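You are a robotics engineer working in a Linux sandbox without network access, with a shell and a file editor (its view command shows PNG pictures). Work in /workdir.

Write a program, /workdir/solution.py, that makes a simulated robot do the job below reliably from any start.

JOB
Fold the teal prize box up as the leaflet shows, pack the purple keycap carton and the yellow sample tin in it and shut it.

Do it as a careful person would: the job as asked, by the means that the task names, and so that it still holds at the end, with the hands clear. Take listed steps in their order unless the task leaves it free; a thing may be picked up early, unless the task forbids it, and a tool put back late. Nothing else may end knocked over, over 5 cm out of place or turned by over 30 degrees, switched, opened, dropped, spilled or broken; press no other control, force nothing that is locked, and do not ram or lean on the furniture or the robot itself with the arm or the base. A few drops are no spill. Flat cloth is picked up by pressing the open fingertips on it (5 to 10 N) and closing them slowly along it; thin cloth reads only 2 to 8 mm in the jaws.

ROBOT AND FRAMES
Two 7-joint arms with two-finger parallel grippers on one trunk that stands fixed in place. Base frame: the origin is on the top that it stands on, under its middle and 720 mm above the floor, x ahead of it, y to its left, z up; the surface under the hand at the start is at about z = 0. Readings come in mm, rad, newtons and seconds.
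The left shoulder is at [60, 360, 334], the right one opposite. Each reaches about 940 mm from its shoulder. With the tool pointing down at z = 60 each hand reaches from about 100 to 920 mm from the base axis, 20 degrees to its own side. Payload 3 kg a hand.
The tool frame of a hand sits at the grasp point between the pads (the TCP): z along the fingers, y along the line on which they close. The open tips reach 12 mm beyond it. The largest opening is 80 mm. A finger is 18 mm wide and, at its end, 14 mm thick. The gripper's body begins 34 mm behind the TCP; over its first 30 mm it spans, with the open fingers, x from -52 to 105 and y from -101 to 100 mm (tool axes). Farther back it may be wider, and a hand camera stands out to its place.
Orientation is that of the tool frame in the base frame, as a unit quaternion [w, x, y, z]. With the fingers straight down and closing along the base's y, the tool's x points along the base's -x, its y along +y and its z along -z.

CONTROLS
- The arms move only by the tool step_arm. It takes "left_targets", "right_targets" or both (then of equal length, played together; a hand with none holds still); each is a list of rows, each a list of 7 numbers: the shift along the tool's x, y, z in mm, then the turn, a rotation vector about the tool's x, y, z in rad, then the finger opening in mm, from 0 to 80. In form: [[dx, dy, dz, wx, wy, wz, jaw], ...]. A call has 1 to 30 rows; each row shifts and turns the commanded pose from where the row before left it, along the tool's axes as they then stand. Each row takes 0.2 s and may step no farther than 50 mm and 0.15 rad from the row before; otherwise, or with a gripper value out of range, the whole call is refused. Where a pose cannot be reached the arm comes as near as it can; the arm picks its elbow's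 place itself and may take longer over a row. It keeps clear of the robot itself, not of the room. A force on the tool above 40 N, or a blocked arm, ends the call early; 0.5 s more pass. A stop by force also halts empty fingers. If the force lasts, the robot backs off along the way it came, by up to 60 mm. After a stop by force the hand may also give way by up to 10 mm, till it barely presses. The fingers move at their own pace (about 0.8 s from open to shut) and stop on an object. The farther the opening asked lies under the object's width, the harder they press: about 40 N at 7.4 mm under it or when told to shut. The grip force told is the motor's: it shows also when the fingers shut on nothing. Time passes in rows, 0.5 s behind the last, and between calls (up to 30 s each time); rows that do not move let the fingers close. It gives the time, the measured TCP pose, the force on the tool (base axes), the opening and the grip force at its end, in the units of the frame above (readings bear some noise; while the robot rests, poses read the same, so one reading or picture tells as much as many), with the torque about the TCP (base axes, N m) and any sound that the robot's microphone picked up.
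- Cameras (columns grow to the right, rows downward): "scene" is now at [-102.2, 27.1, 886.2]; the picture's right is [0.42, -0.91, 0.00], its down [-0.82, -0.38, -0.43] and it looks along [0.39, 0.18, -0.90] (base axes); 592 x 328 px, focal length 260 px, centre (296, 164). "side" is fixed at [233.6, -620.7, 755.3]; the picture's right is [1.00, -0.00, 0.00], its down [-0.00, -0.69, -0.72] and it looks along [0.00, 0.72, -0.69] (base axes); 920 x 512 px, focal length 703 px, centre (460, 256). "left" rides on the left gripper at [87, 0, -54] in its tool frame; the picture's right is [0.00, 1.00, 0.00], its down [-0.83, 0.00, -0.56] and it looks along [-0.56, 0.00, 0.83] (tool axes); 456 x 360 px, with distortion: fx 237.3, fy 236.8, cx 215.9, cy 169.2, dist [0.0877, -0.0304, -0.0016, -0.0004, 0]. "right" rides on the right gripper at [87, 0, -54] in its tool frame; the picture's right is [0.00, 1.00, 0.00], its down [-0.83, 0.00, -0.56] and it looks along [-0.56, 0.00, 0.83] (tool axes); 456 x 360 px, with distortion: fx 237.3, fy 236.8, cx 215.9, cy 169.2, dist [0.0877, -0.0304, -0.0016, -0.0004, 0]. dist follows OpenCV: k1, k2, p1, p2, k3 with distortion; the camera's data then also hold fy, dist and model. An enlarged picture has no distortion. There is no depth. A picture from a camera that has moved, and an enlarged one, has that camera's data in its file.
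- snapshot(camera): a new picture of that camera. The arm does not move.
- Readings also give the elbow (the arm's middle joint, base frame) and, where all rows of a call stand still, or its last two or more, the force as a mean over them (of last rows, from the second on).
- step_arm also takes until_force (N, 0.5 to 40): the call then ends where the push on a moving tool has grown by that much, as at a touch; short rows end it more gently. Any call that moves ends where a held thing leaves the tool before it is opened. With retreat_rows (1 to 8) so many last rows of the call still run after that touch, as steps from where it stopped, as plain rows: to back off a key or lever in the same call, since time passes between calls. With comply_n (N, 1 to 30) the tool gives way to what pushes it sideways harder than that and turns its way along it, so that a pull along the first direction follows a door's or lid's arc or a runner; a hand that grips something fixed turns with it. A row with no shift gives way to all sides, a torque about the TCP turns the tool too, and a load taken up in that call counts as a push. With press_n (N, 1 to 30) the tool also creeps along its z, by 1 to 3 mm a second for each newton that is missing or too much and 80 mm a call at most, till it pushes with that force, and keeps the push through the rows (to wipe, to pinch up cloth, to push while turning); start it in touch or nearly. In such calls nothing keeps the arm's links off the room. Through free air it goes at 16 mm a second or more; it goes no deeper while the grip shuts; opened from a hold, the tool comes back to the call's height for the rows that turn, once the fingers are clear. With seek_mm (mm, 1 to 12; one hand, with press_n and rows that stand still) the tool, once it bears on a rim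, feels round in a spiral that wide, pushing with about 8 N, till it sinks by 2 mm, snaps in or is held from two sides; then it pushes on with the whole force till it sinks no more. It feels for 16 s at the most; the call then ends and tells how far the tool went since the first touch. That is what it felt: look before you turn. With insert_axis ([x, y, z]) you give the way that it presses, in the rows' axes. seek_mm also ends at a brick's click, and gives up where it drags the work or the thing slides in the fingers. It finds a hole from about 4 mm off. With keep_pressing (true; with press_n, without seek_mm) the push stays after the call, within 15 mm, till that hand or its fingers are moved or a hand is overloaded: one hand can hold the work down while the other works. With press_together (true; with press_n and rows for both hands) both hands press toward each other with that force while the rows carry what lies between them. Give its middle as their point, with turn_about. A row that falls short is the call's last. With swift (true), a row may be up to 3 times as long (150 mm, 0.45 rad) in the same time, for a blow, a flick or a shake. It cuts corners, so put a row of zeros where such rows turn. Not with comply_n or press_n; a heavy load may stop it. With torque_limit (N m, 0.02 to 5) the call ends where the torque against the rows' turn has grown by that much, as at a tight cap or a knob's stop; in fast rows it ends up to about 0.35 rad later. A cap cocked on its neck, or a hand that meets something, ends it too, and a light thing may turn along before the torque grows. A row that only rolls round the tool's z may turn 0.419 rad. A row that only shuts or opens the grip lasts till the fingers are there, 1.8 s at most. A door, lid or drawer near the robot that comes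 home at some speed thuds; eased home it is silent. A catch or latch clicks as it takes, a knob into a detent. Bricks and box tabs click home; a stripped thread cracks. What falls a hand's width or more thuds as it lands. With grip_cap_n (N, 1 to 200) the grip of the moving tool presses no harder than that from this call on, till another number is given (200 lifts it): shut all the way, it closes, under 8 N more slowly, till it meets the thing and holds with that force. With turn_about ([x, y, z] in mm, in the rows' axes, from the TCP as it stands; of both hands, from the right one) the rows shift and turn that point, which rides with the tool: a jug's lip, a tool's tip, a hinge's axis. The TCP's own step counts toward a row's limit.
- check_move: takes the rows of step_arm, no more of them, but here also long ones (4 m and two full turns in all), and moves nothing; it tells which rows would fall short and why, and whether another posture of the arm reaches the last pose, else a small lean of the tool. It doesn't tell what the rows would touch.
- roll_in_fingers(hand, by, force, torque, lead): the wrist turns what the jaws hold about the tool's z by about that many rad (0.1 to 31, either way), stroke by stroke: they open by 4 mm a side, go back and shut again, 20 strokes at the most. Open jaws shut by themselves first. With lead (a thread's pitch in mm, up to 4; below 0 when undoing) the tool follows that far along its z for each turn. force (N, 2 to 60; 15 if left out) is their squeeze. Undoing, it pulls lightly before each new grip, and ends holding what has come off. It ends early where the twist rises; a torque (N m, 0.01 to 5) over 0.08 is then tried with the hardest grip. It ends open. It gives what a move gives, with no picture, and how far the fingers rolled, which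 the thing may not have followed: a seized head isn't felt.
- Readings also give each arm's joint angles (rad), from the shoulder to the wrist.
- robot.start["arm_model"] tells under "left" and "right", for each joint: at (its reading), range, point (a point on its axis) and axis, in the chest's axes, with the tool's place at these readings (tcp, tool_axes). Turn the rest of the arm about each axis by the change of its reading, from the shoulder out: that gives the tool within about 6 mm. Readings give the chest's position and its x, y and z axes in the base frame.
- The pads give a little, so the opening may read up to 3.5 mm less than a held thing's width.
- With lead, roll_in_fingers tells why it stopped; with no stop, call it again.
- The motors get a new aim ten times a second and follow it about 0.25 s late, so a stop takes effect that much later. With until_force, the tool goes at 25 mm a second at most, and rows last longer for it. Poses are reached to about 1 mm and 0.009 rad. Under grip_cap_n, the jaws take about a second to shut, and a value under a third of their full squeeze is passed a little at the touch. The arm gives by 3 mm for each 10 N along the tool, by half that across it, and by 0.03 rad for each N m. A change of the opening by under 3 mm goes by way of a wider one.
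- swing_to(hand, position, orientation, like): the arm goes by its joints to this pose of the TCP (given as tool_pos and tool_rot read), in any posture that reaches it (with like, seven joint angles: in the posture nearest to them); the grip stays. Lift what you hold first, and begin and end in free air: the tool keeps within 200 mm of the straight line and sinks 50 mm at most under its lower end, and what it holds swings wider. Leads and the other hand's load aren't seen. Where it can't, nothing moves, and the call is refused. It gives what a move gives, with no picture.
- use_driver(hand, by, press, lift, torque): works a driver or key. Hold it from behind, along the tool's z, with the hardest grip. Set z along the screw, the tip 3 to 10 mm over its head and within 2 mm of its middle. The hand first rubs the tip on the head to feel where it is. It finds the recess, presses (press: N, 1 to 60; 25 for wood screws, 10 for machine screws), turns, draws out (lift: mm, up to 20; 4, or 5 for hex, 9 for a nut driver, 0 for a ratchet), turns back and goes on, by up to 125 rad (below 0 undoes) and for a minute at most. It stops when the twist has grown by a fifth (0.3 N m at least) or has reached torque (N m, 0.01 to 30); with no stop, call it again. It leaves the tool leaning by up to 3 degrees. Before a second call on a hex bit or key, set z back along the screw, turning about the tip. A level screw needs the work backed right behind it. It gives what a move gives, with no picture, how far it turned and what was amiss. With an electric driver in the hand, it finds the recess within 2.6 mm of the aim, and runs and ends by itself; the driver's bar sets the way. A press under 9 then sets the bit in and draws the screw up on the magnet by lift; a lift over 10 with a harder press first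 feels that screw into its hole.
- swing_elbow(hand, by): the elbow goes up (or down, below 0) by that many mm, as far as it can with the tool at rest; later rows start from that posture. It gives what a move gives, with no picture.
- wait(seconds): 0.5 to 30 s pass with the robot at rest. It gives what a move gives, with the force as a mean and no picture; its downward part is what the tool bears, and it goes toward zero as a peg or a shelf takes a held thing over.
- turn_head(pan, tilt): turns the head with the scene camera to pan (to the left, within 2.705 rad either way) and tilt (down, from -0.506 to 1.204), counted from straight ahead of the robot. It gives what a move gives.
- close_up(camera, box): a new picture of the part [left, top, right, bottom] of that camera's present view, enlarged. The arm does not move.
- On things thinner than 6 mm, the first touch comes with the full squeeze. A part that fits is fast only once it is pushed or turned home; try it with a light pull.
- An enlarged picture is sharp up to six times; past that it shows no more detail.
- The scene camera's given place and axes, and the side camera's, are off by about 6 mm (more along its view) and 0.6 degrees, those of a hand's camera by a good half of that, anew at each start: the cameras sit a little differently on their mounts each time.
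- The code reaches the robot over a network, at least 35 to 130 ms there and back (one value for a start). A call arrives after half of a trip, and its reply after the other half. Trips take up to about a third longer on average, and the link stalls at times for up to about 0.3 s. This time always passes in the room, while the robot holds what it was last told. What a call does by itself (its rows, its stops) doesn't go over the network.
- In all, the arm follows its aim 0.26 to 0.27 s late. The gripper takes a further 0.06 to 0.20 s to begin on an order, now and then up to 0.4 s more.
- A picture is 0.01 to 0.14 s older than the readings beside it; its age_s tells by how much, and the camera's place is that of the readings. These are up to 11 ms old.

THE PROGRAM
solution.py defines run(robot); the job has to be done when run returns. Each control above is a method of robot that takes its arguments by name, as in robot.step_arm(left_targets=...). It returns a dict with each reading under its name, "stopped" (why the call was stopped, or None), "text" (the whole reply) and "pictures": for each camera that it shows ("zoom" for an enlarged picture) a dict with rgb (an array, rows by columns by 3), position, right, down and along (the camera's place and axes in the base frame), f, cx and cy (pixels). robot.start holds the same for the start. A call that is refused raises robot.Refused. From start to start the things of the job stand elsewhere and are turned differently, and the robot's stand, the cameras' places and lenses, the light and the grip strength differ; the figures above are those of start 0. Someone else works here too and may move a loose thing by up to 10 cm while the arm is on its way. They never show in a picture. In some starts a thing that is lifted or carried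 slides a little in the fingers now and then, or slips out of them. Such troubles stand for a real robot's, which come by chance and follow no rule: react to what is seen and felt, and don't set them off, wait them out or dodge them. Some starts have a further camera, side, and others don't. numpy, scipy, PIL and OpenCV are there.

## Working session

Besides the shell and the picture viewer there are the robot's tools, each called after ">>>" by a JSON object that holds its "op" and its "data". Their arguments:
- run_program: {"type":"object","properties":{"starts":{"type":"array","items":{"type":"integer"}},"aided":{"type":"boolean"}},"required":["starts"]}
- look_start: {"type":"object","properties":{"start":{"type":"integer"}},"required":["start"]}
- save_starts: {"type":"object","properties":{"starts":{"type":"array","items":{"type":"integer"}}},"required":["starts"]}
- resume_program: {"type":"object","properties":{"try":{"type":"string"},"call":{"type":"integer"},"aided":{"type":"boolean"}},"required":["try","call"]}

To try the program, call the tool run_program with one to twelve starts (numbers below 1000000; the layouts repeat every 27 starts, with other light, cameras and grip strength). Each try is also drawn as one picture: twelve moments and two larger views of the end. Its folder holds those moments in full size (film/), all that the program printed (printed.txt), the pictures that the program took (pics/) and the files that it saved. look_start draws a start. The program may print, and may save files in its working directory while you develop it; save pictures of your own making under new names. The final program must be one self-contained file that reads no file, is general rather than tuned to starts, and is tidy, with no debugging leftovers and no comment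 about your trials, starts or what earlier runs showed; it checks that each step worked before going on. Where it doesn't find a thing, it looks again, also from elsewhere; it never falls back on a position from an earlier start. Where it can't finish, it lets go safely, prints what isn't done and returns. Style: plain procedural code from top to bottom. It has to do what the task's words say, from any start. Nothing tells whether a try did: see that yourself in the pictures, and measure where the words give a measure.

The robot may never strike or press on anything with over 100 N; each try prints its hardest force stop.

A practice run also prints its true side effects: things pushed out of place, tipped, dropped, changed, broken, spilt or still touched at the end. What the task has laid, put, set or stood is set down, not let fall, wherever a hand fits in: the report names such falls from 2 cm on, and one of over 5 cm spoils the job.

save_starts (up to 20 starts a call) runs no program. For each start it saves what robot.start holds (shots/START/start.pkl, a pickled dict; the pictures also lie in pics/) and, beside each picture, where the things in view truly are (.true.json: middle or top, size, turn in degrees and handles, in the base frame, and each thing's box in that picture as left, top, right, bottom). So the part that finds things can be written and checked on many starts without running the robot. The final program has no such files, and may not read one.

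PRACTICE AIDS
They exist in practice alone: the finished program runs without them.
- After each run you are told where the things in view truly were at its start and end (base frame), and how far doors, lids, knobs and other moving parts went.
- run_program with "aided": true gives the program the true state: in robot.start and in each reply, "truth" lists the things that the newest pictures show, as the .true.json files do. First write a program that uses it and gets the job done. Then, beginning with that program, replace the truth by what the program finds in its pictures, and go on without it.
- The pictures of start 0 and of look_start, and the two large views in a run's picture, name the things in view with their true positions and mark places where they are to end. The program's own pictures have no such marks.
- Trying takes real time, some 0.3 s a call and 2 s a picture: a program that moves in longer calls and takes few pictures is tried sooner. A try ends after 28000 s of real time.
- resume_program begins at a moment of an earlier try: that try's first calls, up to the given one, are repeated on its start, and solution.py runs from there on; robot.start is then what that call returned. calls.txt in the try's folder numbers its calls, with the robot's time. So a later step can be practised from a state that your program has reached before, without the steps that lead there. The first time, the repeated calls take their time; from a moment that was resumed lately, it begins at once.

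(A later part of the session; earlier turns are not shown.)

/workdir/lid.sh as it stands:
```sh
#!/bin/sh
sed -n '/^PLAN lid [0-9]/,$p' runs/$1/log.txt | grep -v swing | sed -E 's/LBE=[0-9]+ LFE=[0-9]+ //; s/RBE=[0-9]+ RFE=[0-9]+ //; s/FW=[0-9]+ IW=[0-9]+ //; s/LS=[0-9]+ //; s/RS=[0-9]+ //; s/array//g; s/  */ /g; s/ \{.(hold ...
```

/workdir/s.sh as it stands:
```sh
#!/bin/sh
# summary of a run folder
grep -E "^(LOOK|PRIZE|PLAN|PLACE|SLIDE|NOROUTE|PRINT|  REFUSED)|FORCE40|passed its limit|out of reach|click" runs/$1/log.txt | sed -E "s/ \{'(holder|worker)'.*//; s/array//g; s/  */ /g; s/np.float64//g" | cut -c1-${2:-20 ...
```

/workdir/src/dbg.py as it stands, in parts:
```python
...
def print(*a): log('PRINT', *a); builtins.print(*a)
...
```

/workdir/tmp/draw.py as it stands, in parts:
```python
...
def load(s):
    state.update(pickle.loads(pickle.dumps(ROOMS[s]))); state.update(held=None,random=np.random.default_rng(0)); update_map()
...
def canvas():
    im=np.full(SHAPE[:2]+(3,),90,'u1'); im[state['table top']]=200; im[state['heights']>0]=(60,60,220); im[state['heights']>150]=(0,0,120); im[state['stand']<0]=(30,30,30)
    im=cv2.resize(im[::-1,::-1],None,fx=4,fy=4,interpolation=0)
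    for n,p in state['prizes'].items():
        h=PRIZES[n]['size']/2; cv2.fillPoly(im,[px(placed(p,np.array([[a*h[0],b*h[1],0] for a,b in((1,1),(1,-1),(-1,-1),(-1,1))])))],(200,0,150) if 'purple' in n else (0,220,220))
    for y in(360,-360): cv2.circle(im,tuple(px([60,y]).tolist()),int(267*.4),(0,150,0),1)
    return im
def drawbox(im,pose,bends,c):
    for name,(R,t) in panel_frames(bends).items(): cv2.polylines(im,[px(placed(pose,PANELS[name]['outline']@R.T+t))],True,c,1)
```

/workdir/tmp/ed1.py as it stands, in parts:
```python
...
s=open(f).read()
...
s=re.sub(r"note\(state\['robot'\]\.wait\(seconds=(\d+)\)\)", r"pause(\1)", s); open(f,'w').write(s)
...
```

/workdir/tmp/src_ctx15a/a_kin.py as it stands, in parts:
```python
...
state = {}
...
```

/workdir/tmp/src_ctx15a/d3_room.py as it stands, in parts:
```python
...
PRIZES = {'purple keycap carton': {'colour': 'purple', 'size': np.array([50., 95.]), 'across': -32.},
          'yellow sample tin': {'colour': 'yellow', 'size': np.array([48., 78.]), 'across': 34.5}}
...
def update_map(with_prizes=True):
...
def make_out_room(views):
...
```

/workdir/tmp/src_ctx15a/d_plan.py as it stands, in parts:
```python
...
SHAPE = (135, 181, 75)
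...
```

View /workdir/runs/085_start40/film.png

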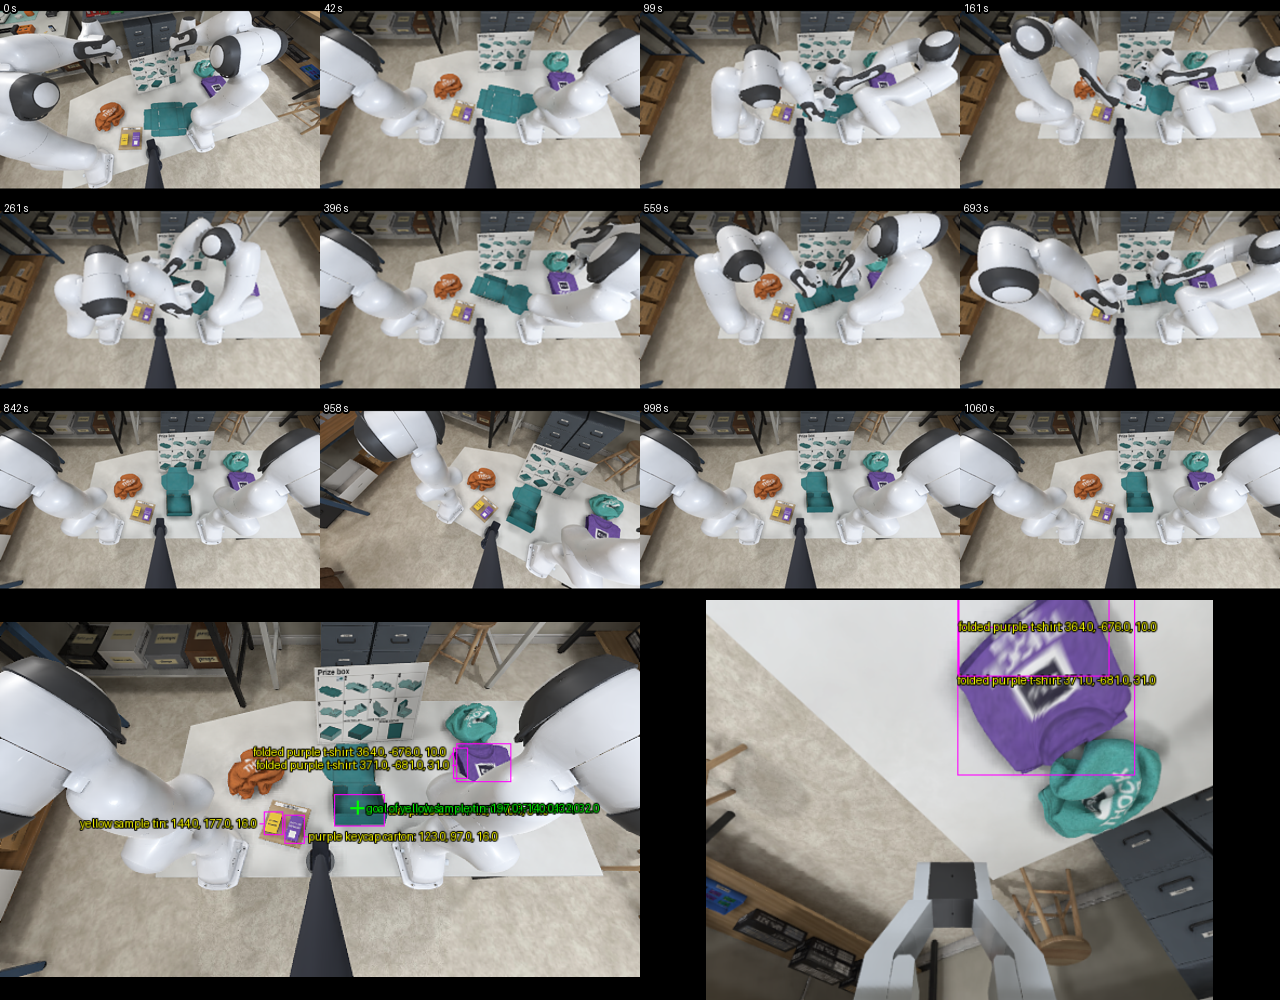

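View /workdir/runs/085_start55/film.png

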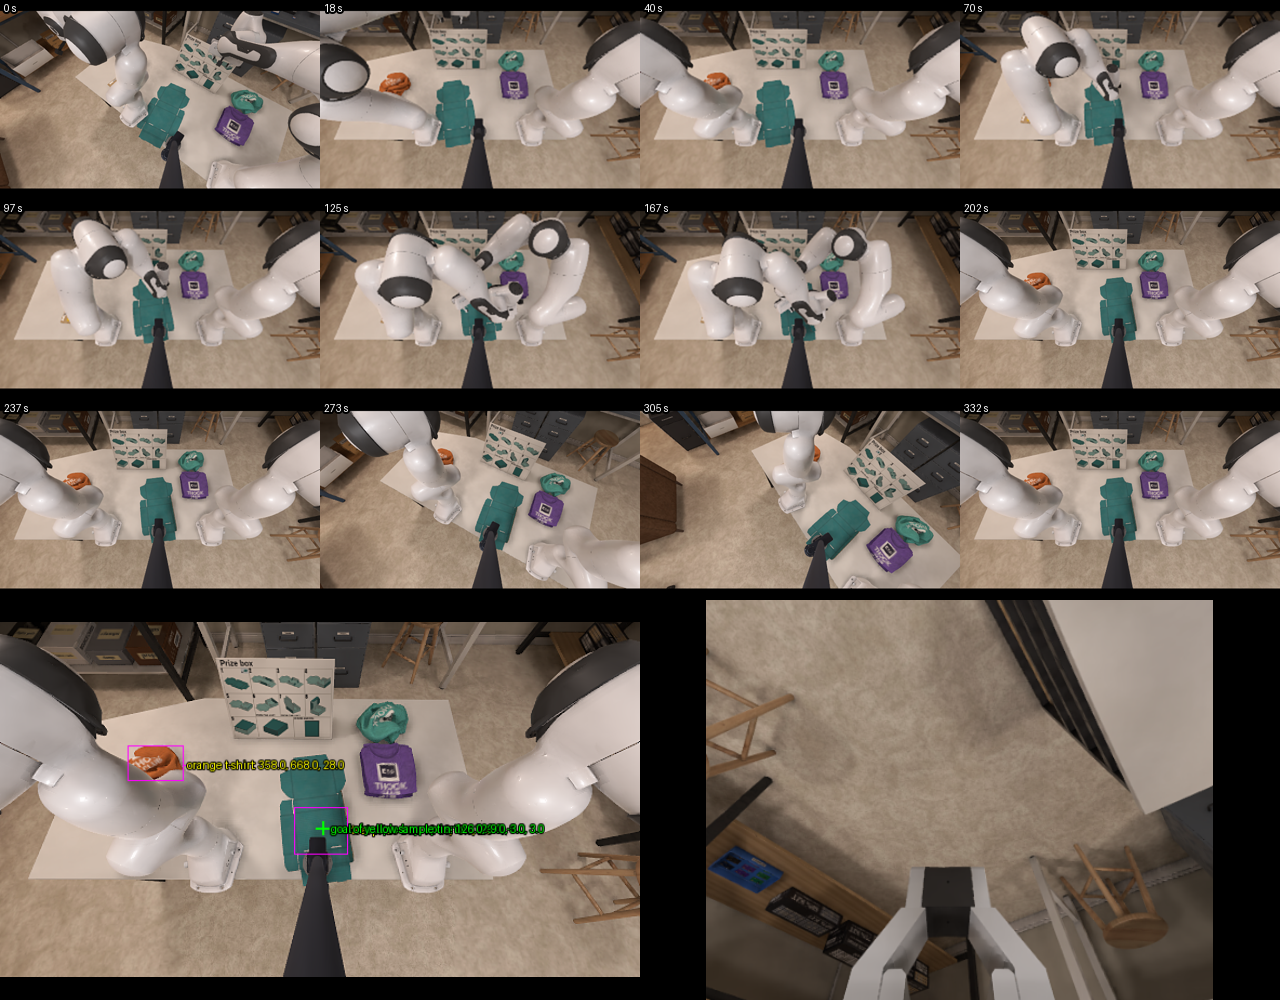

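```bash
cd /workdir; cat tmp/t_cre.py | head -40; cat tmp/lk.py; ls runs/085_start55/pics | head -30; cat runs/085_start55/printed.txt | head; ls tmp/*.py | wc -l; ls -t tmp/*.py | head -30
```

```text
import sys,os,pickle,time; sys.path.insert(0,'/workdir'); os.chdir('/tmp')
import solution as S, numpy as np
from solution import *
d=pickle.load(open('/workdir/runs/084_start53/look028.pkl','rb'))
state.update(pose=d['pose'],bends=d['bends'],heights=d['heights'].astype(float),prizes={},held=None,refused={'left':[],'right':[]},random=np.random.default_rng(0),tries=Counter())
state['lid home']=False
tab=(CELLS[...,0]>-80)&(CELLS[...,0]<760)&(np.abs(CELLS[...,1])<800)
map_room(state['heights'],tab)
for FW,WT,IW in ((50,58,47),(18,58,52),(10,66,54),(20,0,0)):
    state['bends']=dict(d['bends'],**{'front wall':FW,'wall top':WT,'inner wall':IW})
    step=S.step_for('inner wall'); w=step['worker'][0]
    for k in (0,1,len(w['way'])//2,-1):
        p,R=w['way'][k]; c=p+tip_corners(R,w['jaw'])
        builtins.print(FW,k,p,'tips v',c[:2,1],'z',c[:2,2],'body gap %.0f'%body_gap(p+w['shift'],R,rim_points(state['bends']) if k<2 else np.zeros((1,3))))
    for pose in (d['pose'],np.array([278.9,61.8,1.567]),np.array([300,38,.87])):
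        builtins.print('   score',S.rate('inner wall',step,pose[None])[0][0])
    builtins.print(S.undone()[0])
for l in (30,15,0): builtins.print(astride_front(90,l,36,1)[0], astride_front(90,l,36,-1)[0])
import sys,pickle,os
exec(open('/workdir/tmp/draw.py').read())
def getlook(run,n):
    d=pickle.load(open(f'/workdir/runs/{run}/look{n:03d}.pkl','rb'))
    state.update({k:d[k] for k in ('pose','bends','mounts','whites')},heights=d['heights'].astype(float),held=None)
    views=[]
    for cam,reply,rd in d['raw']:
        state['reply']=rd; views.append(G['_view_of'](cam,reply))
    G['TRUE'].clear(); G['TRUE'].update(d['true']); return d,views
def show(views,fits,path='/workdir/tmp/m.png'):
    ims=[]
    for v in views:
        im=v['rgb'].clip(0,255).astype('u1')[...,::-1].copy(); im[~v['clear']]//=2
        for (pose,b),c in zip(fits,((0,0,255),(0,255,255),(255,0,255))):
            for name,(R,t) in panel_frames(b).items():
                cv2.polylines(im,[project(v,placed(pose,PANELS[name]['outline']@R.T+t))[0].round().astype('i4')],True,c,1)
        ims.append(cv2.resize(im,None,fx=360/im.shape[0],fy=360/im.shape[0],interpolation=cv2.INTER_AREA))
    cv2.imwrite(path,np.hstack(ims))
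if __name__=='__main__':
    d,views=getlook(sys.argv[1],int(sys.argv[2]))
    tb={n:a for n,a in true_bends().items() if n in PANELS}
    print({short(n):a for n,a in tb.items()},'\n',{short(n):round(float(a)) for n,a in d['bends'].items()},d['outcome'])
    show(views,[(d['pose'],d['bends']|(d['outcome'] or {})),(true_pose(),tb)])
000_left.json
000_left.png
000_right.json
000_right.png
000_scene.json
000_scene.png
000_side.json
000_side.png
009_scene.json
009_scene.png
011_left.json
011_left.png
014_left.json
014_left.png
016_left.json
016_left.png
023_right.json
023_right.png
026_right.json
026_right.png
028_right.json
028_right.png
036_left.json
036_left.png
055_zoom.json
055_zoom.png
060_left.json
060_left.png
080_zoom.json
080_zoom.png
Looking again, since there is no place where the arms could work on the box.
Not finished, since the purple keycap carton is not to be found. Not done: left side, left front ear, right front ear, left back ear, right back ear, front wall, inner wall, back wall, left lid wing, right lid wing, lid flap, purple keycap carton, yellow sample tin, lid.
56
tmp/t_cre.py
tmp/e1.py
tmp/q4.py
tmp/ed4.py
tmp/t51.py
tmp/t50.py
tmp/ed3.py
tmp/ed2.py
tmp/ed1.py
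tmp/t41.py
tmp/t40.py
tmp/vs.py
tmp/sol_fake.py
tmp/final.py
tmp/t32.py
tmp/t30.py
tmp/t31.py
tmp/lk.py
tmp/feas25.py
tmp/feas24.py
tmp/feas23.py
tmp/feas22.py
tmp/feas21.py
tmp/feas20.py
tmp/feas19.py
tmp/maps2.py
tmp/near.py
tmp/t1.py
tmp/v0.py
tmp/blend.py
```

```bash
cd /workdir; cat src/d2_see.py
```

```text
# ---------------------------------------------------------------- pictures

CAMERAS = ('scene', 'left', 'right')
SHOT_AXES = ('right', 'down', 'along')
MOUNT_DOUBT = np.array([[4., 4., 6., 0.007, 0.007, 0.007], [2.3, 2.3, 3.5, 0.004, 0.004, 0.004], [2.3, 2.3, 3.5, 0.004, 0.004, 0.004]])
STAND = np.array([(x, side * 360, z, r) for side in (1, -1) for x, z, r in (
    (-25, 0, 112), (55, 0, 100), (30, 70, 92), (60, 140, 82), (60, 210, 82), (60, 270, 90), (60, 334, 100))] + [
    (min(5, 26 - 0.2 * z), 0, z, 54 if z < 160 else 30 - z / 100) for z in range(0, 740, 20)], float)


def robot_balls(camera):
    """Balls that cover what a camera may see of the robot."""
    balls = [STAND]
    for hand in HANDS:
        p, R, centres, _ = chain(hand, joints(hand))
        balls.append(np.column_stack([centres, RADII + 12])[:FIRST_WRIST if hand == camera else None])
        half = reading(hand, 'opening') / 2
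        fingers = np.array([(0, side * y, z, r) for side in (1, -1) for y, z, r in (
            (half + 7, 4, 15), (half + 8, -7, 16), (half + 13, -19, 19), (half + 18, -32, 23), (20, -58, 36), (65, -58, 36))])
        balls.append(np.column_stack([p + fingers[:, :3] @ R.T, fingers[:, 3]]))
        if hand not in free_hands():
            grip, axes = state['held']['keys'][1]
            balls.append([(*(p + R @ axes.T @ ([0, v, 15] - grip)), 34) for v in (-40, -20, 0, 20, 40)])
    return np.concatenate(balls)


def mounted(view, mounts):
    """The view with its camera's place corrected for the way that the camera sits on its mount."""
    (origin, axes), mount = view['told'], mounts[view['camera']]
    return dict(view, origin=origin + axes @ mount[:3], axes=axes @ Rotation.from_rotvec(mount[3:]).as_matrix())


def view_of(camera, reply):
    """A picture without distortion, with its camera's data and a mask of where nothing is in the way."""
    shot = next(iter(reply['pictures'].values()))
    focal, centre = np.array([shot['f'], shot.get('fy', shot['f'])]), np.array([shot['cx'], shot['cy']])
    image = np.dstack([shot['rgb'], np.ones(shot['rgb'].shape[:2])]).astype('f4')
    if 'dist' in shot:
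        image = cv2.undistort(image, np.array([[focal[0], 0, centre[0]], [0, focal[1], centre[1]], [0, 0, 1]]), np.array(shot['dist']))
    view = {'camera': CAMERAS.index(camera), 'told': (np.array(shot['position']), np.array([shot[name] for name in SHOT_AXES]).T),
            'focal': focal, 'centre': centre - 0.5, 'rgb': image[..., :3],
            'clear': ndimage.binary_erosion(image[..., 3] > 0.99, iterations=2)}
    view = mounted(view, state['mounts'])
    pixels = np.stack(np.meshgrid(np.arange(1.5, image.shape[1], 4), np.arange(1.5, image.shape[0], 4)), -1)
    rays = np.dstack([(pixels - centre) / focal, np.ones(pixels.shape[:2])]) @ view['axes'].T
    view['rays'] = rays / np.linalg.norm(rays, axis=-1, keepdims=True)
    balls = robot_balls(camera) - np.append(view['origin'], 0)
    reach = np.sqrt(np.maximum((balls[:, :3] ** 2).sum(1) - balls[:, 3] ** 2, 1))
    hide(view, (view['rays'] @ (balls[:, :3] / reach[:, None]).T).max(-1) > 1)
    hide_tall_things(view)
    return add_colours(view)


def hide(view, rays):
    view['clear'] &= ~np.kron(rays, np.ones((4, 4), bool))


def hide_tall_things(view):
    levels = np.arange(5, min(view['origin'][2], 275), 15)
    steps = (levels - view['origin'][2])[:, None, None, None] / np.minimum(view['rays'][..., 2:], -0.01)
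    under = lookup(ndimage.maximum_filter(state['heights'], 3), view['origin'] + steps * view['rays'])
    hide(view, (under > np.maximum(levels, 35)[:, None, None]).any(0))


def add_colours(view):
    """Maps that are above zero where the picture shows a colour."""
    rgb = view['rgb'] / state['whites'][view['camera']]
    r, g, b = np.moveaxis(rgb, -1, 0)
    bright = rgb.max(-1) + 12
    view['teal'] = (np.minimum(g, b) - r) / bright - 0.23
    view['pale'] = view['teal'] + 0.14
    view['purple'] = np.minimum(b - g - 0.11 * bright, r - g - 0.025 * bright) / bright
    view['yellow'] = np.minimum(g - b - 0.34 * bright, g - r + 0.23 * bright) / bright
    view['vivid'] = np.minimum(np.ptp(rgb, axis=-1) / bright - 0.36, bright / 100 - 0.4)
    view['plain'] = np.minimum(0.05 - np.ptp(cv2.blur(rgb, (5, 5)), axis=-1) / bright, bright / 100 - 0.7)
    return view


def project(view, points):
    """Pixels of points, and the size of a pixel at each."""
    local = (points - view['origin']) @ view['axes']
    depth = np.maximum(local[..., 2:], 1)
    return view['centre'] + view['focal'] * local[..., :2] / depth, depth[..., 0] / view['focal'][0]


def at_pixels(image, pixels):
    column, row = (np.clip(pixels[..., i] + 0.5, 0, image.shape[1 - i] - 1).astype(int) for i in (0, 1))
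    return image[row, column]


def votes(views, colour, points):
    """For each view and point: 1 where it shows the colour, -1 where it shows something else, 0 where it shows nothing."""
    return np.array([at_pixels(np.where(view[colour] > 0, 1, -1).astype('i1') * view['clear'], project(view, points)[0])
                     for view in views])


def poses_around(pose, reach, step, swing, turn):
    shifts, turns = np.arange(-reach, reach + step / 2, step), np.radians(np.arange(-swing, swing + turn / 2, turn))
    return pose + np.stack(np.meshgrid(shifts, shifts, turns), -1).reshape(-1, 3)


def best_match(views, colour, inside, outside, poses, pass_mark=0.):
    """The pose at which the inside points show a colour and the outside points do not, and its score.

    Each view adds up to 1 to the score, less the pass mark.
    """
    points = np.vstack([inside, outside])
    weights = np.concatenate([np.full(len(part), sign * 0.5 / max(len(part), 1)) for sign, part in ((1, inside), (-1, outside))])
    scores = []
    for part in np.array_split(poses, len(poses) // 2000 + 1):
        seen = votes(views, colour, placed(part, points))
        scores.extend(seen.sum(0) @ weights - pass_mark * np.abs(seen).sum(0) @ np.abs(weights))
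    best = poses[np.array(scores) >= max(scores) - 1e-6]
    return best[pose_distance(best, best.mean(0)).argmin()], max(scores)


# ---------------------------------------------------------------- seeing the box

RIM = np.concatenate([(part['rim'] + np.roll(part['rim'], -1, 0)) / 2 for part in PANELS.values()])
RIM_WAY = np.concatenate([np.roll(part['rim'], -1, 0) - part['rim'] for part in PANELS.values()]) / 14
RIM_PANEL = np.concatenate([[name] * len(part['rim']) for name, part in PANELS.items()])


def folded(points, pose, bends):
    """Points of the flat sheet, one for each point of its rim, put where they are on the folded box."""
    moved = np.empty_like(points)
    for name, (R, t) in panel_frames(bends).items():
        moved[..., RIM_PANEL == name, :] = points[..., RIM_PANEL == name, :] @ R.T + t
    return placed(pose, moved)


def silhouette(view, pose, bends):
    mask = np.zeros(view['clear'].shape, 'u1')
    for name, (R, t) in panel_frames(bends).items():
        rim = PANELS[name]['rim']
        pixels, size = project(view, placed(pose, np.vstack([rim - 1.5 * UP, rim + 1.5 * UP]) @ R.T + t))
        pixels = pixels[size > 0.1]
        if len(pixels):
            cv2.fillConvexPoly(mask, cv2.convexHull(np.round(pixels * 16).astype('i4')), 1, shift=4)
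    return mask > 0


def find_edges(view, pose, bends, reach):
    """For the rim points on the box's outline in a view: which they are, the way outward, and where along it the teal ends."""
    (pixels, ahead, face), (size, _, _) = project(view, folded(np.stack([RIM, RIM + RIM_WAY, RIM + 1.5 * UP]), pose, bends))
    outward = (ahead - pixels) @ [[0, 1], [-1, 0]]
    outward /= np.linalg.norm(outward, axis=1, keepdims=True) + 1e-9
    mask = silhouette(view, pose, bends)
    probe = outward * np.maximum(2.2, 3 / size)[:, None]
    outward *= np.where(at_pixels(mask, pixels + probe), -1, 1)[:, None]
    chosen = np.nonzero(np.all([at_pixels(view['clear'], pixels + outward * (gap / size)[:, None]) for gap in (-4, 0, 4)] + [
        ~at_pixels(mask, pixels + outward * np.maximum(2.2, gap / size)[:, None]) for gap in (3, 6, 9)] + [size > 0.1], 0))[0]
    pixels, outward, size = pixels[chosen], outward[chosen], size[chosen]
    thickness = np.abs(((face[chosen] - pixels) * outward).sum(1))
    gaps = np.linspace(-reach, reach, 61)
    line = pixels[:, None] + outward[:, None] * (thickness[:, None] + gaps / size[:, None])[..., None]
    teal = ndimage.map_coordinates(view['teal'], [line[..., 1], line[..., 0]], order=1)
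    ends = (teal[:, :-1] > 0) & (teal[:, 1:] <= 0) & at_pixels(view['clear'], line)[:, 1:]
    gap = np.where(ends, gaps[:-1] + (gaps[1] - gaps[0]) * teal[:, :-1] / np.maximum(teal[:, :-1] - teal[:, 1:], 1e-6), 99)
    gap = np.take_along_axis(gap, np.abs(gap).argmin(1)[:, None], 1)[:, 0]
    return {'chosen': chosen, 'outward': outward * size[:, None], 'gap': gap, 'noise': 2 + 1.2 * size}


def fit_box(views, pose, bends, doubt, calibrate=False):
    """Fit the box's pose and folding angles, and the cameras' mounts if asked, to the box's outline in these views.

    The result also tells the share of the outline that was found where it should be, and the length of that outline.
    """
    names = [name for name in bends if bends[name]]
    first = np.concatenate([pose, [bends[name] for name in names], state['mounts'].ravel()])
    doubts = np.concatenate([[doubt, doubt, doubt / 150], [3.] * len(names), MOUNT_DOUBT.ravel() if calibrate else []])

    def unpacked(values):
        return {'pose': values[:3], 'bends': {**bends, **dict(zip(names, values[3:]))}, 'mounts': values[-18:].reshape(3, 6)}

    def outline(values, edges):
        fit = unpacked(values)
        points = folded(RIM, fit['pose'], fit['bends'])
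        return np.concatenate([(project(mounted(view, fit['mounts']), points[edge['chosen']])[0] * edge['outward']).sum(1)
                               for view, edge in zip(views, edges)])

    values = first.copy()
    for reach in np.maximum(doubt * np.array([1, 0.8, 0.55, 0.33, 0, 0, 0]), 6):
        fit = unpacked(values)
        edges = [find_edges(mounted(view, fit['mounts']), fit['pose'], fit['bends'], reach) for view in views]
        gap, noise = (np.concatenate([edge[key] for edge in edges]) for key in ('gap', 'noise'))
        weight = (gap < 99) / noise ** 2 / (1 + (4 * gap / reach) ** 2)
        now = outline(values, edges)
        slopes = 100 * np.array([outline(values + step, edges) - now for step in np.eye(len(doubts), len(first)) * doubts[:, None] / 100])
        drift = (values - first)[:len(doubts)] / doubts
        values[:len(doubts)] += doubts * np.linalg.solve(slopes * weight @ slopes.T + np.eye(len(doubts)), slopes @ (weight * gap) - drift)
    state['edges'] = edges  #D
    return dict(unpacked(values), share=(np.abs(gap) < 4).sum() / max(len(gap), 1), length=14 * len(gap))


def search_box(views, bends, poses):
    """The pose among these, or near one of them, that puts most of the box where the views show teal."""
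    points = np.concatenate([(0.8 * part['rim'][::3] + 0.2 * part['rim'].mean(0)) @ R.T + t
                             for part, (R, t) in zip(PANELS.values(), panel_frames(bends).values())])
    pose = best_match(views, 'teal', points, points[:0], poses.reshape(-1, 3))[0]
    return best_match(views, 'teal', points, points[:0], poses_around(pose, 25, 5, 9, 3))[0]


def teal_areas(views, pose, shapes):
    """For each set of folding angles, the area of the box that the views show teal, less the area that they show otherwise."""
    areas = np.zeros(len(shapes))
    for view in views:
        size = np.minimum((view['origin'][2] - 30) / np.maximum(-view['rays'][..., 2], 0.3) / view['focal'][0], 4)
        worth = np.where(view['teal'] > 0, 1, -1) * view['clear'] * np.kron(size ** 2, np.ones((4, 4)))
        areas += [worth[silhouette(view, pose, bends)].sum() for bends in shapes]
    return areas


def best_outcome(views, pose, bends, outcomes):
    """The change of folding angles that suits the views best; of equally good ones, the nearest to the first."""
    surprise = [6. * sum(abs(angle - (bends | outcomes[0]).get(name, 0)) for name, angle in outcome.items()) for outcome in outcomes]
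    return outcomes[np.argmax(teal_areas(views, pose, [bends | outcome for outcome in outcomes]) - surprise)]


def is_shown(views, fit):
    """Whether the views tell the fitted folding angles from the former ones, if these differ much."""
    if max([abs(angle - state['bends'].get(name, 0)) for name, angle in fit['bends'].items()], default=0) < 12:
        return True
    former, fitted = teal_areas(views, fit['pose'], [state['bends'], fit['bends']])
    log('    proof %.0f' % (fitted - former))  #D
    return fitted - former > 300


def balance_whites(views):
    """Take the grey of the table in front of the robot as each camera's white."""
    ground = CELLS[50:85, 65:115].reshape(-1, 3)
    for camera in range(3):
        colours = [at_pixels(view['rgb'], pixels)[at_pixels(view['clear'] & (view['vivid'] < -0.18), pixels)]
                   for view in views if view['camera'] == camera for pixels in project(view, ground)[:1]]
        white = np.median(np.concatenate([np.ones((1, 3)), *colours]), 0)
        state['whites'][camera] = white / white.mean()
    for view in views:
        add_colours(view)
```

```bash
cd /workdir; cat tmp/vs.py; cat tmp/draw.py; cat fk.sh; head -c 1500 runs/085_start55/calls.txt; cat runs/085_start55/pics/011_left.json | head -c 900
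```

```text
import cv2,numpy as np,sys
ims=[cv2.imread(p) for p in sys.argv[1:]]; w=max(x.shape[1] for x in ims)
cv2.imwrite('/workdir/tmp/m.png',np.vstack([np.pad(x,((0,0),(0,w-x.shape[1]),(0,0))) for x in ims]))
import pickle,os,sys
os.chdir('/workdir/tmp'); G={}; exec(open('/workdir/solution.py').read(),G); globals().update({k:v for k,v in G.items() if k!='print' and not k.startswith('__')})
ROOMS=pickle.load(open('/workdir/tmp/rooms.pkl','rb'))
def load(s):
    state.update(pickle.loads(pickle.dumps(ROOMS[s]))); state.update(held=None,random=np.random.default_rng(0)); update_map()
def px(p): p=np.asarray(p); return np.stack([(900-p[...,1])*.4,(950-p[...,0])*.4],-1).round().astype('i4')
def canvas():
    im=np.full(SHAPE[:2]+(3,),90,'u1'); im[state['table top']]=200; im[state['heights']>0]=(60,60,220); im[state['heights']>150]=(0,0,120); im[state['stand']<0]=(30,30,30)
    im=cv2.resize(im[::-1,::-1],None,fx=4,fy=4,interpolation=0)
    for n,p in state['prizes'].items():
        h=PRIZES[n]['size']/2; cv2.fillPoly(im,[px(placed(p,np.array([[a*h[0],b*h[1],0] for a,b in((1,1),(1,-1),(-1,-1),(-1,1))])))],(200,0,150) if 'purple' in n else (0,220,220))
    for y in(360,-360): cv2.circle(im,tuple(px([60,y]).tolist()),int(267*.4),(0,150,0),1)
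    return im
def drawbox(im,pose,bends,c):
    for name,(R,t) in panel_frames(bends).items(): cv2.polylines(im,[px(placed(pose,PANELS[name]['outline']@R.T+t))],True,c,1)
#!/bin/sh
export OMP_NUM_THREADS=1 OPENBLAS_NUM_THREADS=1
echo "$@" | tr ' ' '\n' | xargs -P2 -n1 python3 /workdir/fake.py 2>&1
1 1.7 s step_arm
2 2.9 s step_arm
3 5.2 s swing_to
4 7.5 s swing_to
5 10.5 s swing_to
6 12.1 s turn_head
7 12.2 s snapshot
8 15.1 s swing_to
9 15.2 s snapshot
10 17.9 s swing_to
11 18.0 s snapshot
12 21.1 s swing_to
13 21.2 s snapshot
14 22.9 s swing_to
15 25.6 s swing_to
16 28.3 s swing_to
17 31.2 s swing_to
18 31.3 s snapshot
19 34.0 s swing_to
20 34.1 s snapshot
21 37.0 s swing_to
22 37.1 s snapshot
23 39.9 s swing_to
24 42.6 s swing_to
25 53.3 s swing_to
26 55.8 s swing_to
27 57.1 s step_arm
28 57.3 s snapshot
29 58.6 s step_arm
30 59.9 s step_arm
31 61.8 s step_arm
32 63.1 s step_arm
33 64.4 s step_arm
34 66.0 s step_arm
35 67.7 s step_arm
36 69.5 s step_arm
37 71.4 s step_arm
38 72.2 s step_arm
39 73.5 s step_arm
40 74.3 s step_arm
41 76.9 s swing_to
42 79.5 s swing_to
43 79.6 s close_up
44 84.8 s swing_to
45 87.2 s swing_to
46 88.1 s step_arm
47 88.2 s snapshot
48 89.6 s step_arm
49 90.9 s step_arm
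50 92.4 s step_arm
51 93.7 s step_arm
52 95.5 s step_arm
53 97.4 s step_arm
54 99.0 s step_arm
55 100.7 s step_arm
56 102.3 s step_arm
57 103.2 s step_arm
58 104.5 s step_arm
59 105.3 s step_arm
60 106.7 s swing_to
61 109.2 s swing_to
62 111.7 s swing_to
63 111.9 s close_up
64 116.4 s swing_to
65 118.5 s swing_to
66 122.2 s swing_to
67 125.3 s swing_to
68 127.0 s step_arm
69 128.6 s step_arm
70 128.7 s snapshot
71 128.9 s snapshot
72 130.3 s step_arm
73 131.6 s step_arm
74 134.0 s step_arm
75 135.9 s step_arm
76 137.1 s step_arm
77 138.4 s step_arm
78 139.6 s step_arm
79 141{"position": [364.9, 416.1, 511.9], "right": [0.9999, -0.0016, -0.0094], "down": [0.0039, -0.8283, 0.5603], "along": [-0.0087, -0.5603, -0.8282], "f": 237.3, "cx": 215.9, "cy": 169.2, "fy": 236.8, "dist": [0.0877, -0.0304, -0.0016, -0.0004, 0], "model": "radial", "age_s": 0.048}
```

```bash
cd /workdir; cat > tmp/resurvey.py <<'EOF'
import sys,pickle,os,json,re,glob,ast
exec(open('/workdir/tmp/draw.py').read())
def survey_views(run):
    d=f'/workdir/runs/{run}/'
    blocks=[b for b in open(d+'full.txt').read().split('\n\n') if 'left_joint' in b or 'joint angles' in b]
    calls=[l.split() for l in open(d+'calls.txt')]
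    reps=[]
    for b in blocks:
        r={}
        for l in b.split('\n'):
            m=re.match(r'(t|left_joint angles|right_joint angles|left_opening|right_opening): (.*)',l)
            if m: r[m[1]]=ast.literal_eval(m[2])
        reps.append(r)
    snaps=[float(c[1]) for c in calls if c[3]=='snapshot'][:7]
    files=sorted(f for f in glob.glob(d+'pics/*.png') if not os.path.basename(f).startswith('000'))[:7]
    views=[]
    state.update(mounts=np.zeros((3,6)),whites=np.ones((3,3),'f4'),heights=np.zeros(SHAPE[:2]),held=None,bends={},pose=np.zeros(3),random=np.random.default_rng(0),prizes=dict.fromkeys(PRIZES),refused={'left':[],'right':[]},tries=Counter())
    state['lid home']=False
    for t,f in zip(snaps,files):
        state['reply']=[r for r in reps if r['t']<=t+0.01][-1]
        cam=f[:-4].split('_')[-1]; shot=json.load(open(f[:-4]+'.json')); shot['rgb']=cv2.imread(f)[...,::-1].copy()
        views.append(G['_view_of'](cam,{'pictures':{cam:shot}}))
    return views
if __name__=='__main__':
    ims=[]
    for run in sys.argv[1:]:
        views=survey_views(run)
        print(run,make_out_room(views),state['pose'],state['prizes'],state['leaflet'],state['whites'].round(3).tolist()); update_map()
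        im=canvas(); drawbox(im,state['pose'],{},(0,120,0)); ims.append(im)
        ims2=[cv2.resize(v['rgb'].clip(0,255).astype('u1')[...,::-1]//np.where(v['plain']>0,1,2).astype('u1')[...,None],(362,270)) for v in views]+[np.zeros((270,362,3),'u1')]
        ims[-1]=np.hstack([im,np.vstack([np.hstack(ims2[:3]),np.hstack(ims2[3:6])])])
    cv2.imwrite('/workdir/tmp/m.png',np.vstack(ims))
EOF
time python3 tmp/resurvey.py 085_start55 081_start28
```

```text
085_start55 True [ 96.9 169.5  -1.4] {'purple keycap carton': array([ 277.8, -225.5,   -0.1]), 'yellow sample tin': array([ 93. , 617. ,   3.1])} (array([615. , 155. ,  -1.6]), np.float64(2.6377622377622374)) [[1.0679999589920044, 1.00600004196167, 0.9259999990463257], [1.0959999561309814, 0.9980000257492065, 0.906000018119812], [1.100000023841858, 0.9879999756813049, 0.9120000004768372]]
081_start28 True [ 96.1 168.4  -1.4] {'purple keycap carton': array([177. , 600.2,  -0.1]), 'yellow sample tin': array([ 90.8, 616.8,   3. ])} (array([615. , 150. ,  -1.6]), np.float64(2.539510489510489)) [[1.0549999475479126, 1.003999948501587, 0.9409999847412109], [1.0360000133514404, 1.0069999694824219, 0.9570000171661377], [1.0369999408721924, 1.0049999952316284, 0.9580000042915344]]
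real	0m9.969s
user	0m9.672s
sys	0m0.304s
```

```bash
cd /workdir; ls runs/085_start40/pics/*.png | sed -n '80,100p' | xargs -n1 basename | tr '\n' ' '; python3 - <<'EOF'
import cv2,numpy as np,glob
f=sorted(glob.glob('/workdir/runs/085_start40/pics/*.png'),key=lambda s:int(s.split('/')[-1].split('_')[0]))
f=[x for x in f if not x.split('/')[-1].startswith('000')]
sel=[f[i] for i in (77,78,79,82,83,84,85,86,87)]
print(sel)
ims=[cv2.resize(cv2.imread(p),(456,360)) for p in sel]
cv2.imwrite('/workdir/tmp/m.png',np.vstack([np.hstack(ims[i:i+3]) for i in (0,3,6)]))
EOF
./s.sh 085_start40 170 | grep -B6 "^PLAN right lid wing"
```

```text
517_left.png 518_right.png 542_left.png 543_right.png 548_zoom.png 549_scene.png 553_scene.png 555_left.png 557_left.png 559_left.png 564_right.png 566_right.png 568_right.png 575_scene.png 577_scene.png 579_scene.png 581_left.png 583_left.png 585_left.png 590_right.png 592_right.png ['/workdir/runs/085_start40/pics/542_left.png', '/workdir/runs/085_start40/pics/543_right.png', '/workdir/runs/085_start40/pics/548_zoom.png', '/workdir/runs/085_start40/pics/555_left.png', '/workdir/runs/085_start40/pics/557_left.png', '/workdir/runs/085_start40/pics/559_left.png', '/workdir/runs/085_start40/pics/564_right.png', '/workdir/runs/085_start40/pics/566_right.png', '/workdir/runs/085_start40/pics/568_right.png']
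LOOK 36 park pic 74 share 0.75 len 1666 moved [-1.3 8.6 0.1] err [-1.3 1.6 0.1] 
LOOK 37 park pic 74 share 0.38 len 1484 moved [ 5.1 39.5 2.2] err [ 5.1 32.5 2.2] 
LOOK 38 park pic 74 share 0.75 len 1666 moved [-1.2 8.7 0.1] err [-1.2 1.7 0.1] {'BW': (21, 21, 24.6)}
LOOK 39 park pic 75 share 0.77 len 3654 moved [-0.6 8.8 0.2] err [-0.6 1.8 0.2] 
LOOK 40 park pic 75 share 0.26 len 3234 moved [ 1.8 128.3 3. ] err [ 1.8 121.3 3. ] 
LOOK 41 park pic 75 share 0.77 len 3654 moved [-0.6 8.9 0.1] err [-0.6 1.9 0.1] 
PLAN right lid wing 18 t 840.1 [ 185.7 -139.6 -89.9]
```

View /workdir/tmp/m.png

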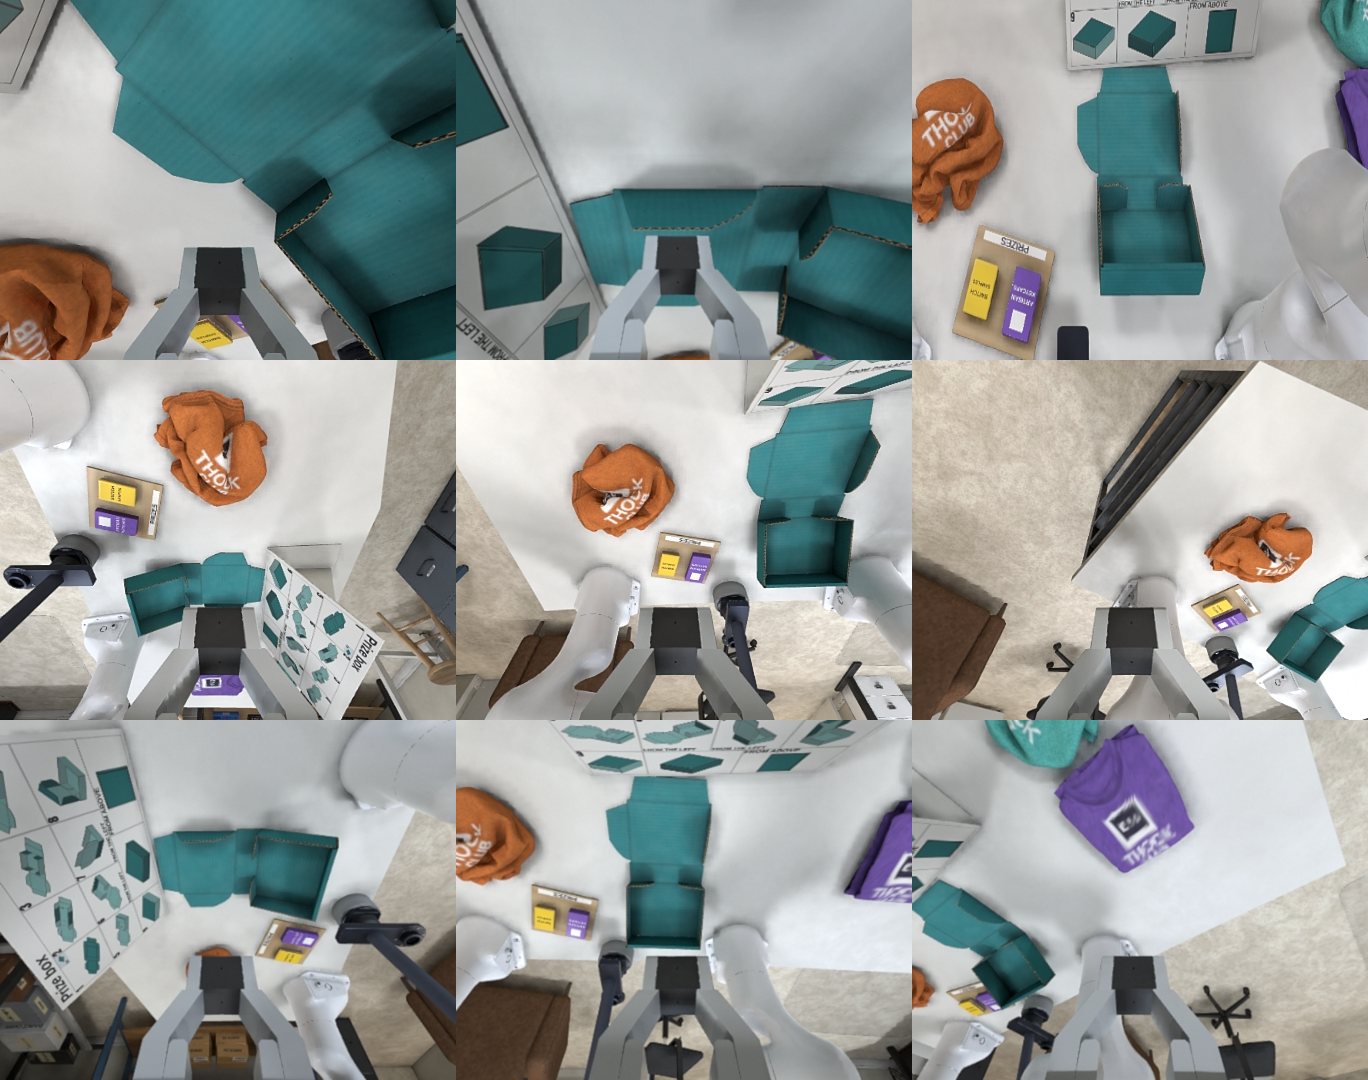

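```bash
cd /workdir; ./s.sh 085_start53 150 | grep -E "^(PLACE|SLIDE|PLAN|PRINT|NOROUTE| t)" | tail -32; ./lid.sh 085_start53 150 | grep -E "^( >|PLAN|LOOK|PRINT)" | head -40
```

```text
PRINT back wall: the right hand was stopped, fell short or lost its hold
PLAN back wall 22 t 953.4 [284.7 146.3 178.9]
PLAN back wall 16 t 992.9 [282.5 146.4 179.3]
PRINT back wall: the right hand was stopped, fell short or lost its hold
PLACE [140. 140. -60.] score 25 effort 497 room 33 free 6628 good 142
SLIDE right right side 14 [140. 140. 300.]
PLAN back wall 21 t 1083.8 [140.8 141.4 -60.2]
PLAN lid flap 19 t 1117.0 [142.4 144.6 -60.7]
PLAN right lid wing 12 t 1190.0 [141.4 144. -60.8]
PLACE [200. 140. -90.] score 22 effort 118 room 20 free 4747 good 35
SLIDE right right side 4 [200. 140. -90.]
PLAN left lid wing 21 t 1292.5 [199.8 141. -90.4]
PLACE [ 180. 60. -120.] score 22 effort 144 room 21 free 4629 good 301
SLIDE left right side 5 [ 180. 60. -120.]
PLAN purple keycap carton 21 t 1382.2 [ 179.4 60. -120.1]
PLAN yellow sample tin 21 t 1438.9 [ 179.4 59.8 -120. ]
PLACE [420. 360. -40.] score 22 effort 562 room 20 free 4629 good 21
SLIDE right front wall 18 [420. 360. -40.]
PLAN lid 22 t 1523.3 [422.6 360.2 -40.3]
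PLAN lid 21 t 1611.6 [421.9 358.6 -40.5]
PLAN lid 15 t 1703.8 [421.9 358.6 -40.6]
PLACE [400. 300. -40.] score 20 effort 68 room 20 free 4622 good 27
SLIDE right front wall 4 [400. 300. -40.]
PLAN lid 27 t 1832.9 [401.1 302.6 -40.3]
PLAN lid 19 t 1921.3 [400. 302.4 -40.4]
PLAN lid 13 t 2016.9 [400.6 302.8 -40.3]
PLACE [340. 220. -40.] score 20 effort 108 room 20 free 4622 good 18
SLIDE right front wall 5 [340. 220. -40.]
PLAN lid 19 t 2145.1 [341.1 220.3 -40.4]
PRINT Looking again, since a step would not work.
PRINT Looking again, since a step would not work.
PRINT Not finished, since a step would not work. Not done: lid.
PLAN lid 22 t 1523.3 [422.6 360.2 -40.3]
LOOK 65 hover pic 137 share 0.80 len 1988 moved [ 0.2 -3. -0.2] err [ 0.7 -1. -0.4] 
 > 120 LLW=96 L=4 LF=70 RLW=94 WT=86 @[[421, 360, 2], -40, 0] 
 > lid 46 LLW=96 L=4 LF=70 RLW=94 WT=86 @[[421, 360, 2], -40, 0] 
 > off LLW=96 L=3 LF=70 RLW=94 WT=86 @[[421, 360, 2], -40, 0] 
 > lid 63 LLW=96 L=3 LF=70 RLW=94 WT=86 @[[421, 360, 2], -40, 0] 
 > lid 63 LLW=96 L=3 LF=70 RLW=94 WT=86 @[[421, 360, 2], -40, 0] 
 > bent LLW=96 L=3 LF=70 RLW=94 WT=86 @[[421, 360, 2], -40, 0] 
 > lid 67 LLW=96 L=3 LF=70 RLW=94 WT=86 @[[421, 360, 2], -40, 0] 
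 > lid 71 LLW=96 L=3 LF=70 RLW=94 WT=86 @[[421, 360, 2], -40, 0] 
 > lid 80 LLW=96 L=3 LF=70 RLW=94 WT=86 @[[421, 360, 2], -40, 0] 
 > lid 83 LLW=96 L=3 LF=70 RLW=94 WT=86 @[[421, 360, 2], -40, 0] 
 > let go LLW=96 L=3 LF=70 RLW=94 WT=86 @[[421, 360, 2], -40, 0] 
 > lid 87 LLW=96 L=3 LF=70 RLW=94 WT=86 @[[421, 360, 2], -40, 0] 
 > lid 92 LLW=96 L=3 LF=70 RLW=94 WT=86 @[[421, 360, 2], -40, 0] 
 > half LLW=96 L=3 LF=70 RLW=94 WT=86 @[[421, 360, 2], -40, 0] 
 > pressed -11.4 LLW=96 L=3 LF=70 RLW=94 WT=86 @[[421, 360, 2], -40, 0] 
 > clear LLW=96 L=3 LF=70 RLW=94 WT=86 @[[421, 360, 2], -40, 0] 
LOOK 66 park pic 140 share 0.64 len 3360 moved [0.3 0. 0.6] err [ 1.5 -0.3 0.2] {'BW': (26, 25, -0.2), 'L': (0, 0, 3.2), 'LF': (56, 56, 58.5)}
LOOK 67 park pic 140 share 0.64 len 3360 moved [0.3 0. 0.6] err [ 1.5 -0.3 0.2] {'BW': (26, 25, -0.2), 'L': (0, 0, 3.2), 'LF': (56, 56, 58.5)}
LOOK 68 park pic 140 share 0.78 len 3878 moved [ 0.6 -0.2 -0.2] err [ 1.8 -0.5 -0.6] {'BW': (0, 0, -0.2)}
PLAN lid 21 t 1611.6 [421.9 358.6 -40.5]
LOOK 69 hover pic 142 share 0.77 len 2002 moved [-0.7 -0.3 -0.1] err [ 0.9 -0.7 -0.6] 
 > 120 LLW=96 L=3 LF=70 RLW=94 WT=86 @[[421, 360, 2], -40, 0] 
 > lid 46 LLW=96 L=3 LF=70 RLW=94 WT=86 @[[421, 360, 2], -40, 0] 
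 > off BW=-0 LLW=96 L=2 LF=70 RLW=94 WT=86 @[[421, 360, 2], -40, 0] 
 > lid 63 BW=-0 LLW=96 L=2 LF=70 RLW=94 WT=86 @[[421, 360, 2], -40, 0] 
 > lid 63 BW=-0 LLW=96 L=2 LF=70 RLW=94 WT=86 @[[421, 360, 2], -40, 0] 
 > bent BW=-0 LLW=96 L=2 LF=70 RLW=94 WT=86 @[[421, 360, 2], -40, 0] 
 > lid 67 BW=-0 LLW=96 L=2 LF=70 RLW=94 WT=86 @[[421, 360, 2], -40, 0] 
 > lid 71 BW=-0 LLW=96 L=2 LF=70 RLW=94 WT=86 @[[421, 360, 2], -40, 0] 
 > lid 80 BW=-0 LLW=96 L=2 LF=70 RLW=94 WT=86 @[[421, 360, 2], -40, 0] 
 > lid 83 BW=-0 LLW=96 L=2 LF=70 RLW=94 WT=86 @[[421, 360, 2], -40, 0] 
 > let go BW=-0 LLW=96 L=2 LF=70 RLW=94 WT=86 @[[421, 360, 2], -40, 0] 
 > lid 87 BW=-0 LLW=96 L=2 LF=70 RLW=94 WT=86 @[[421, 360, 2], -40, 0] 
 > lid 92 BW=-0 LLW=96 L=2 LF=70 RLW=94 WT=86 @[[421, 360, 2], -40, 0] 
 > half BW=-0 LLW=96 L=2 LF=70 RLW=94 WT=86 @[[421, 360, 2], -40, 0] 
 > pressed -14.4 BW=-0 LLW=96 L=2 LF=70 RLW=94 WT=86 @[[421, 360, 2], -40, 0] 
 > clear BW=-0 LLW=96 L=2 LF=70 RLW=94 WT=86 @[[421, 360, 2], -40, 0] 
LOOK 70 park pic 145 share 0.62 len 3318 moved [0.3 0.3 0.7] err [ 1.6 -0.3 0.2] {'BW': (26, 26, -0.5), 'L': (0, 0, 2.5), 'LF': (56, 56, 58.5)}
```

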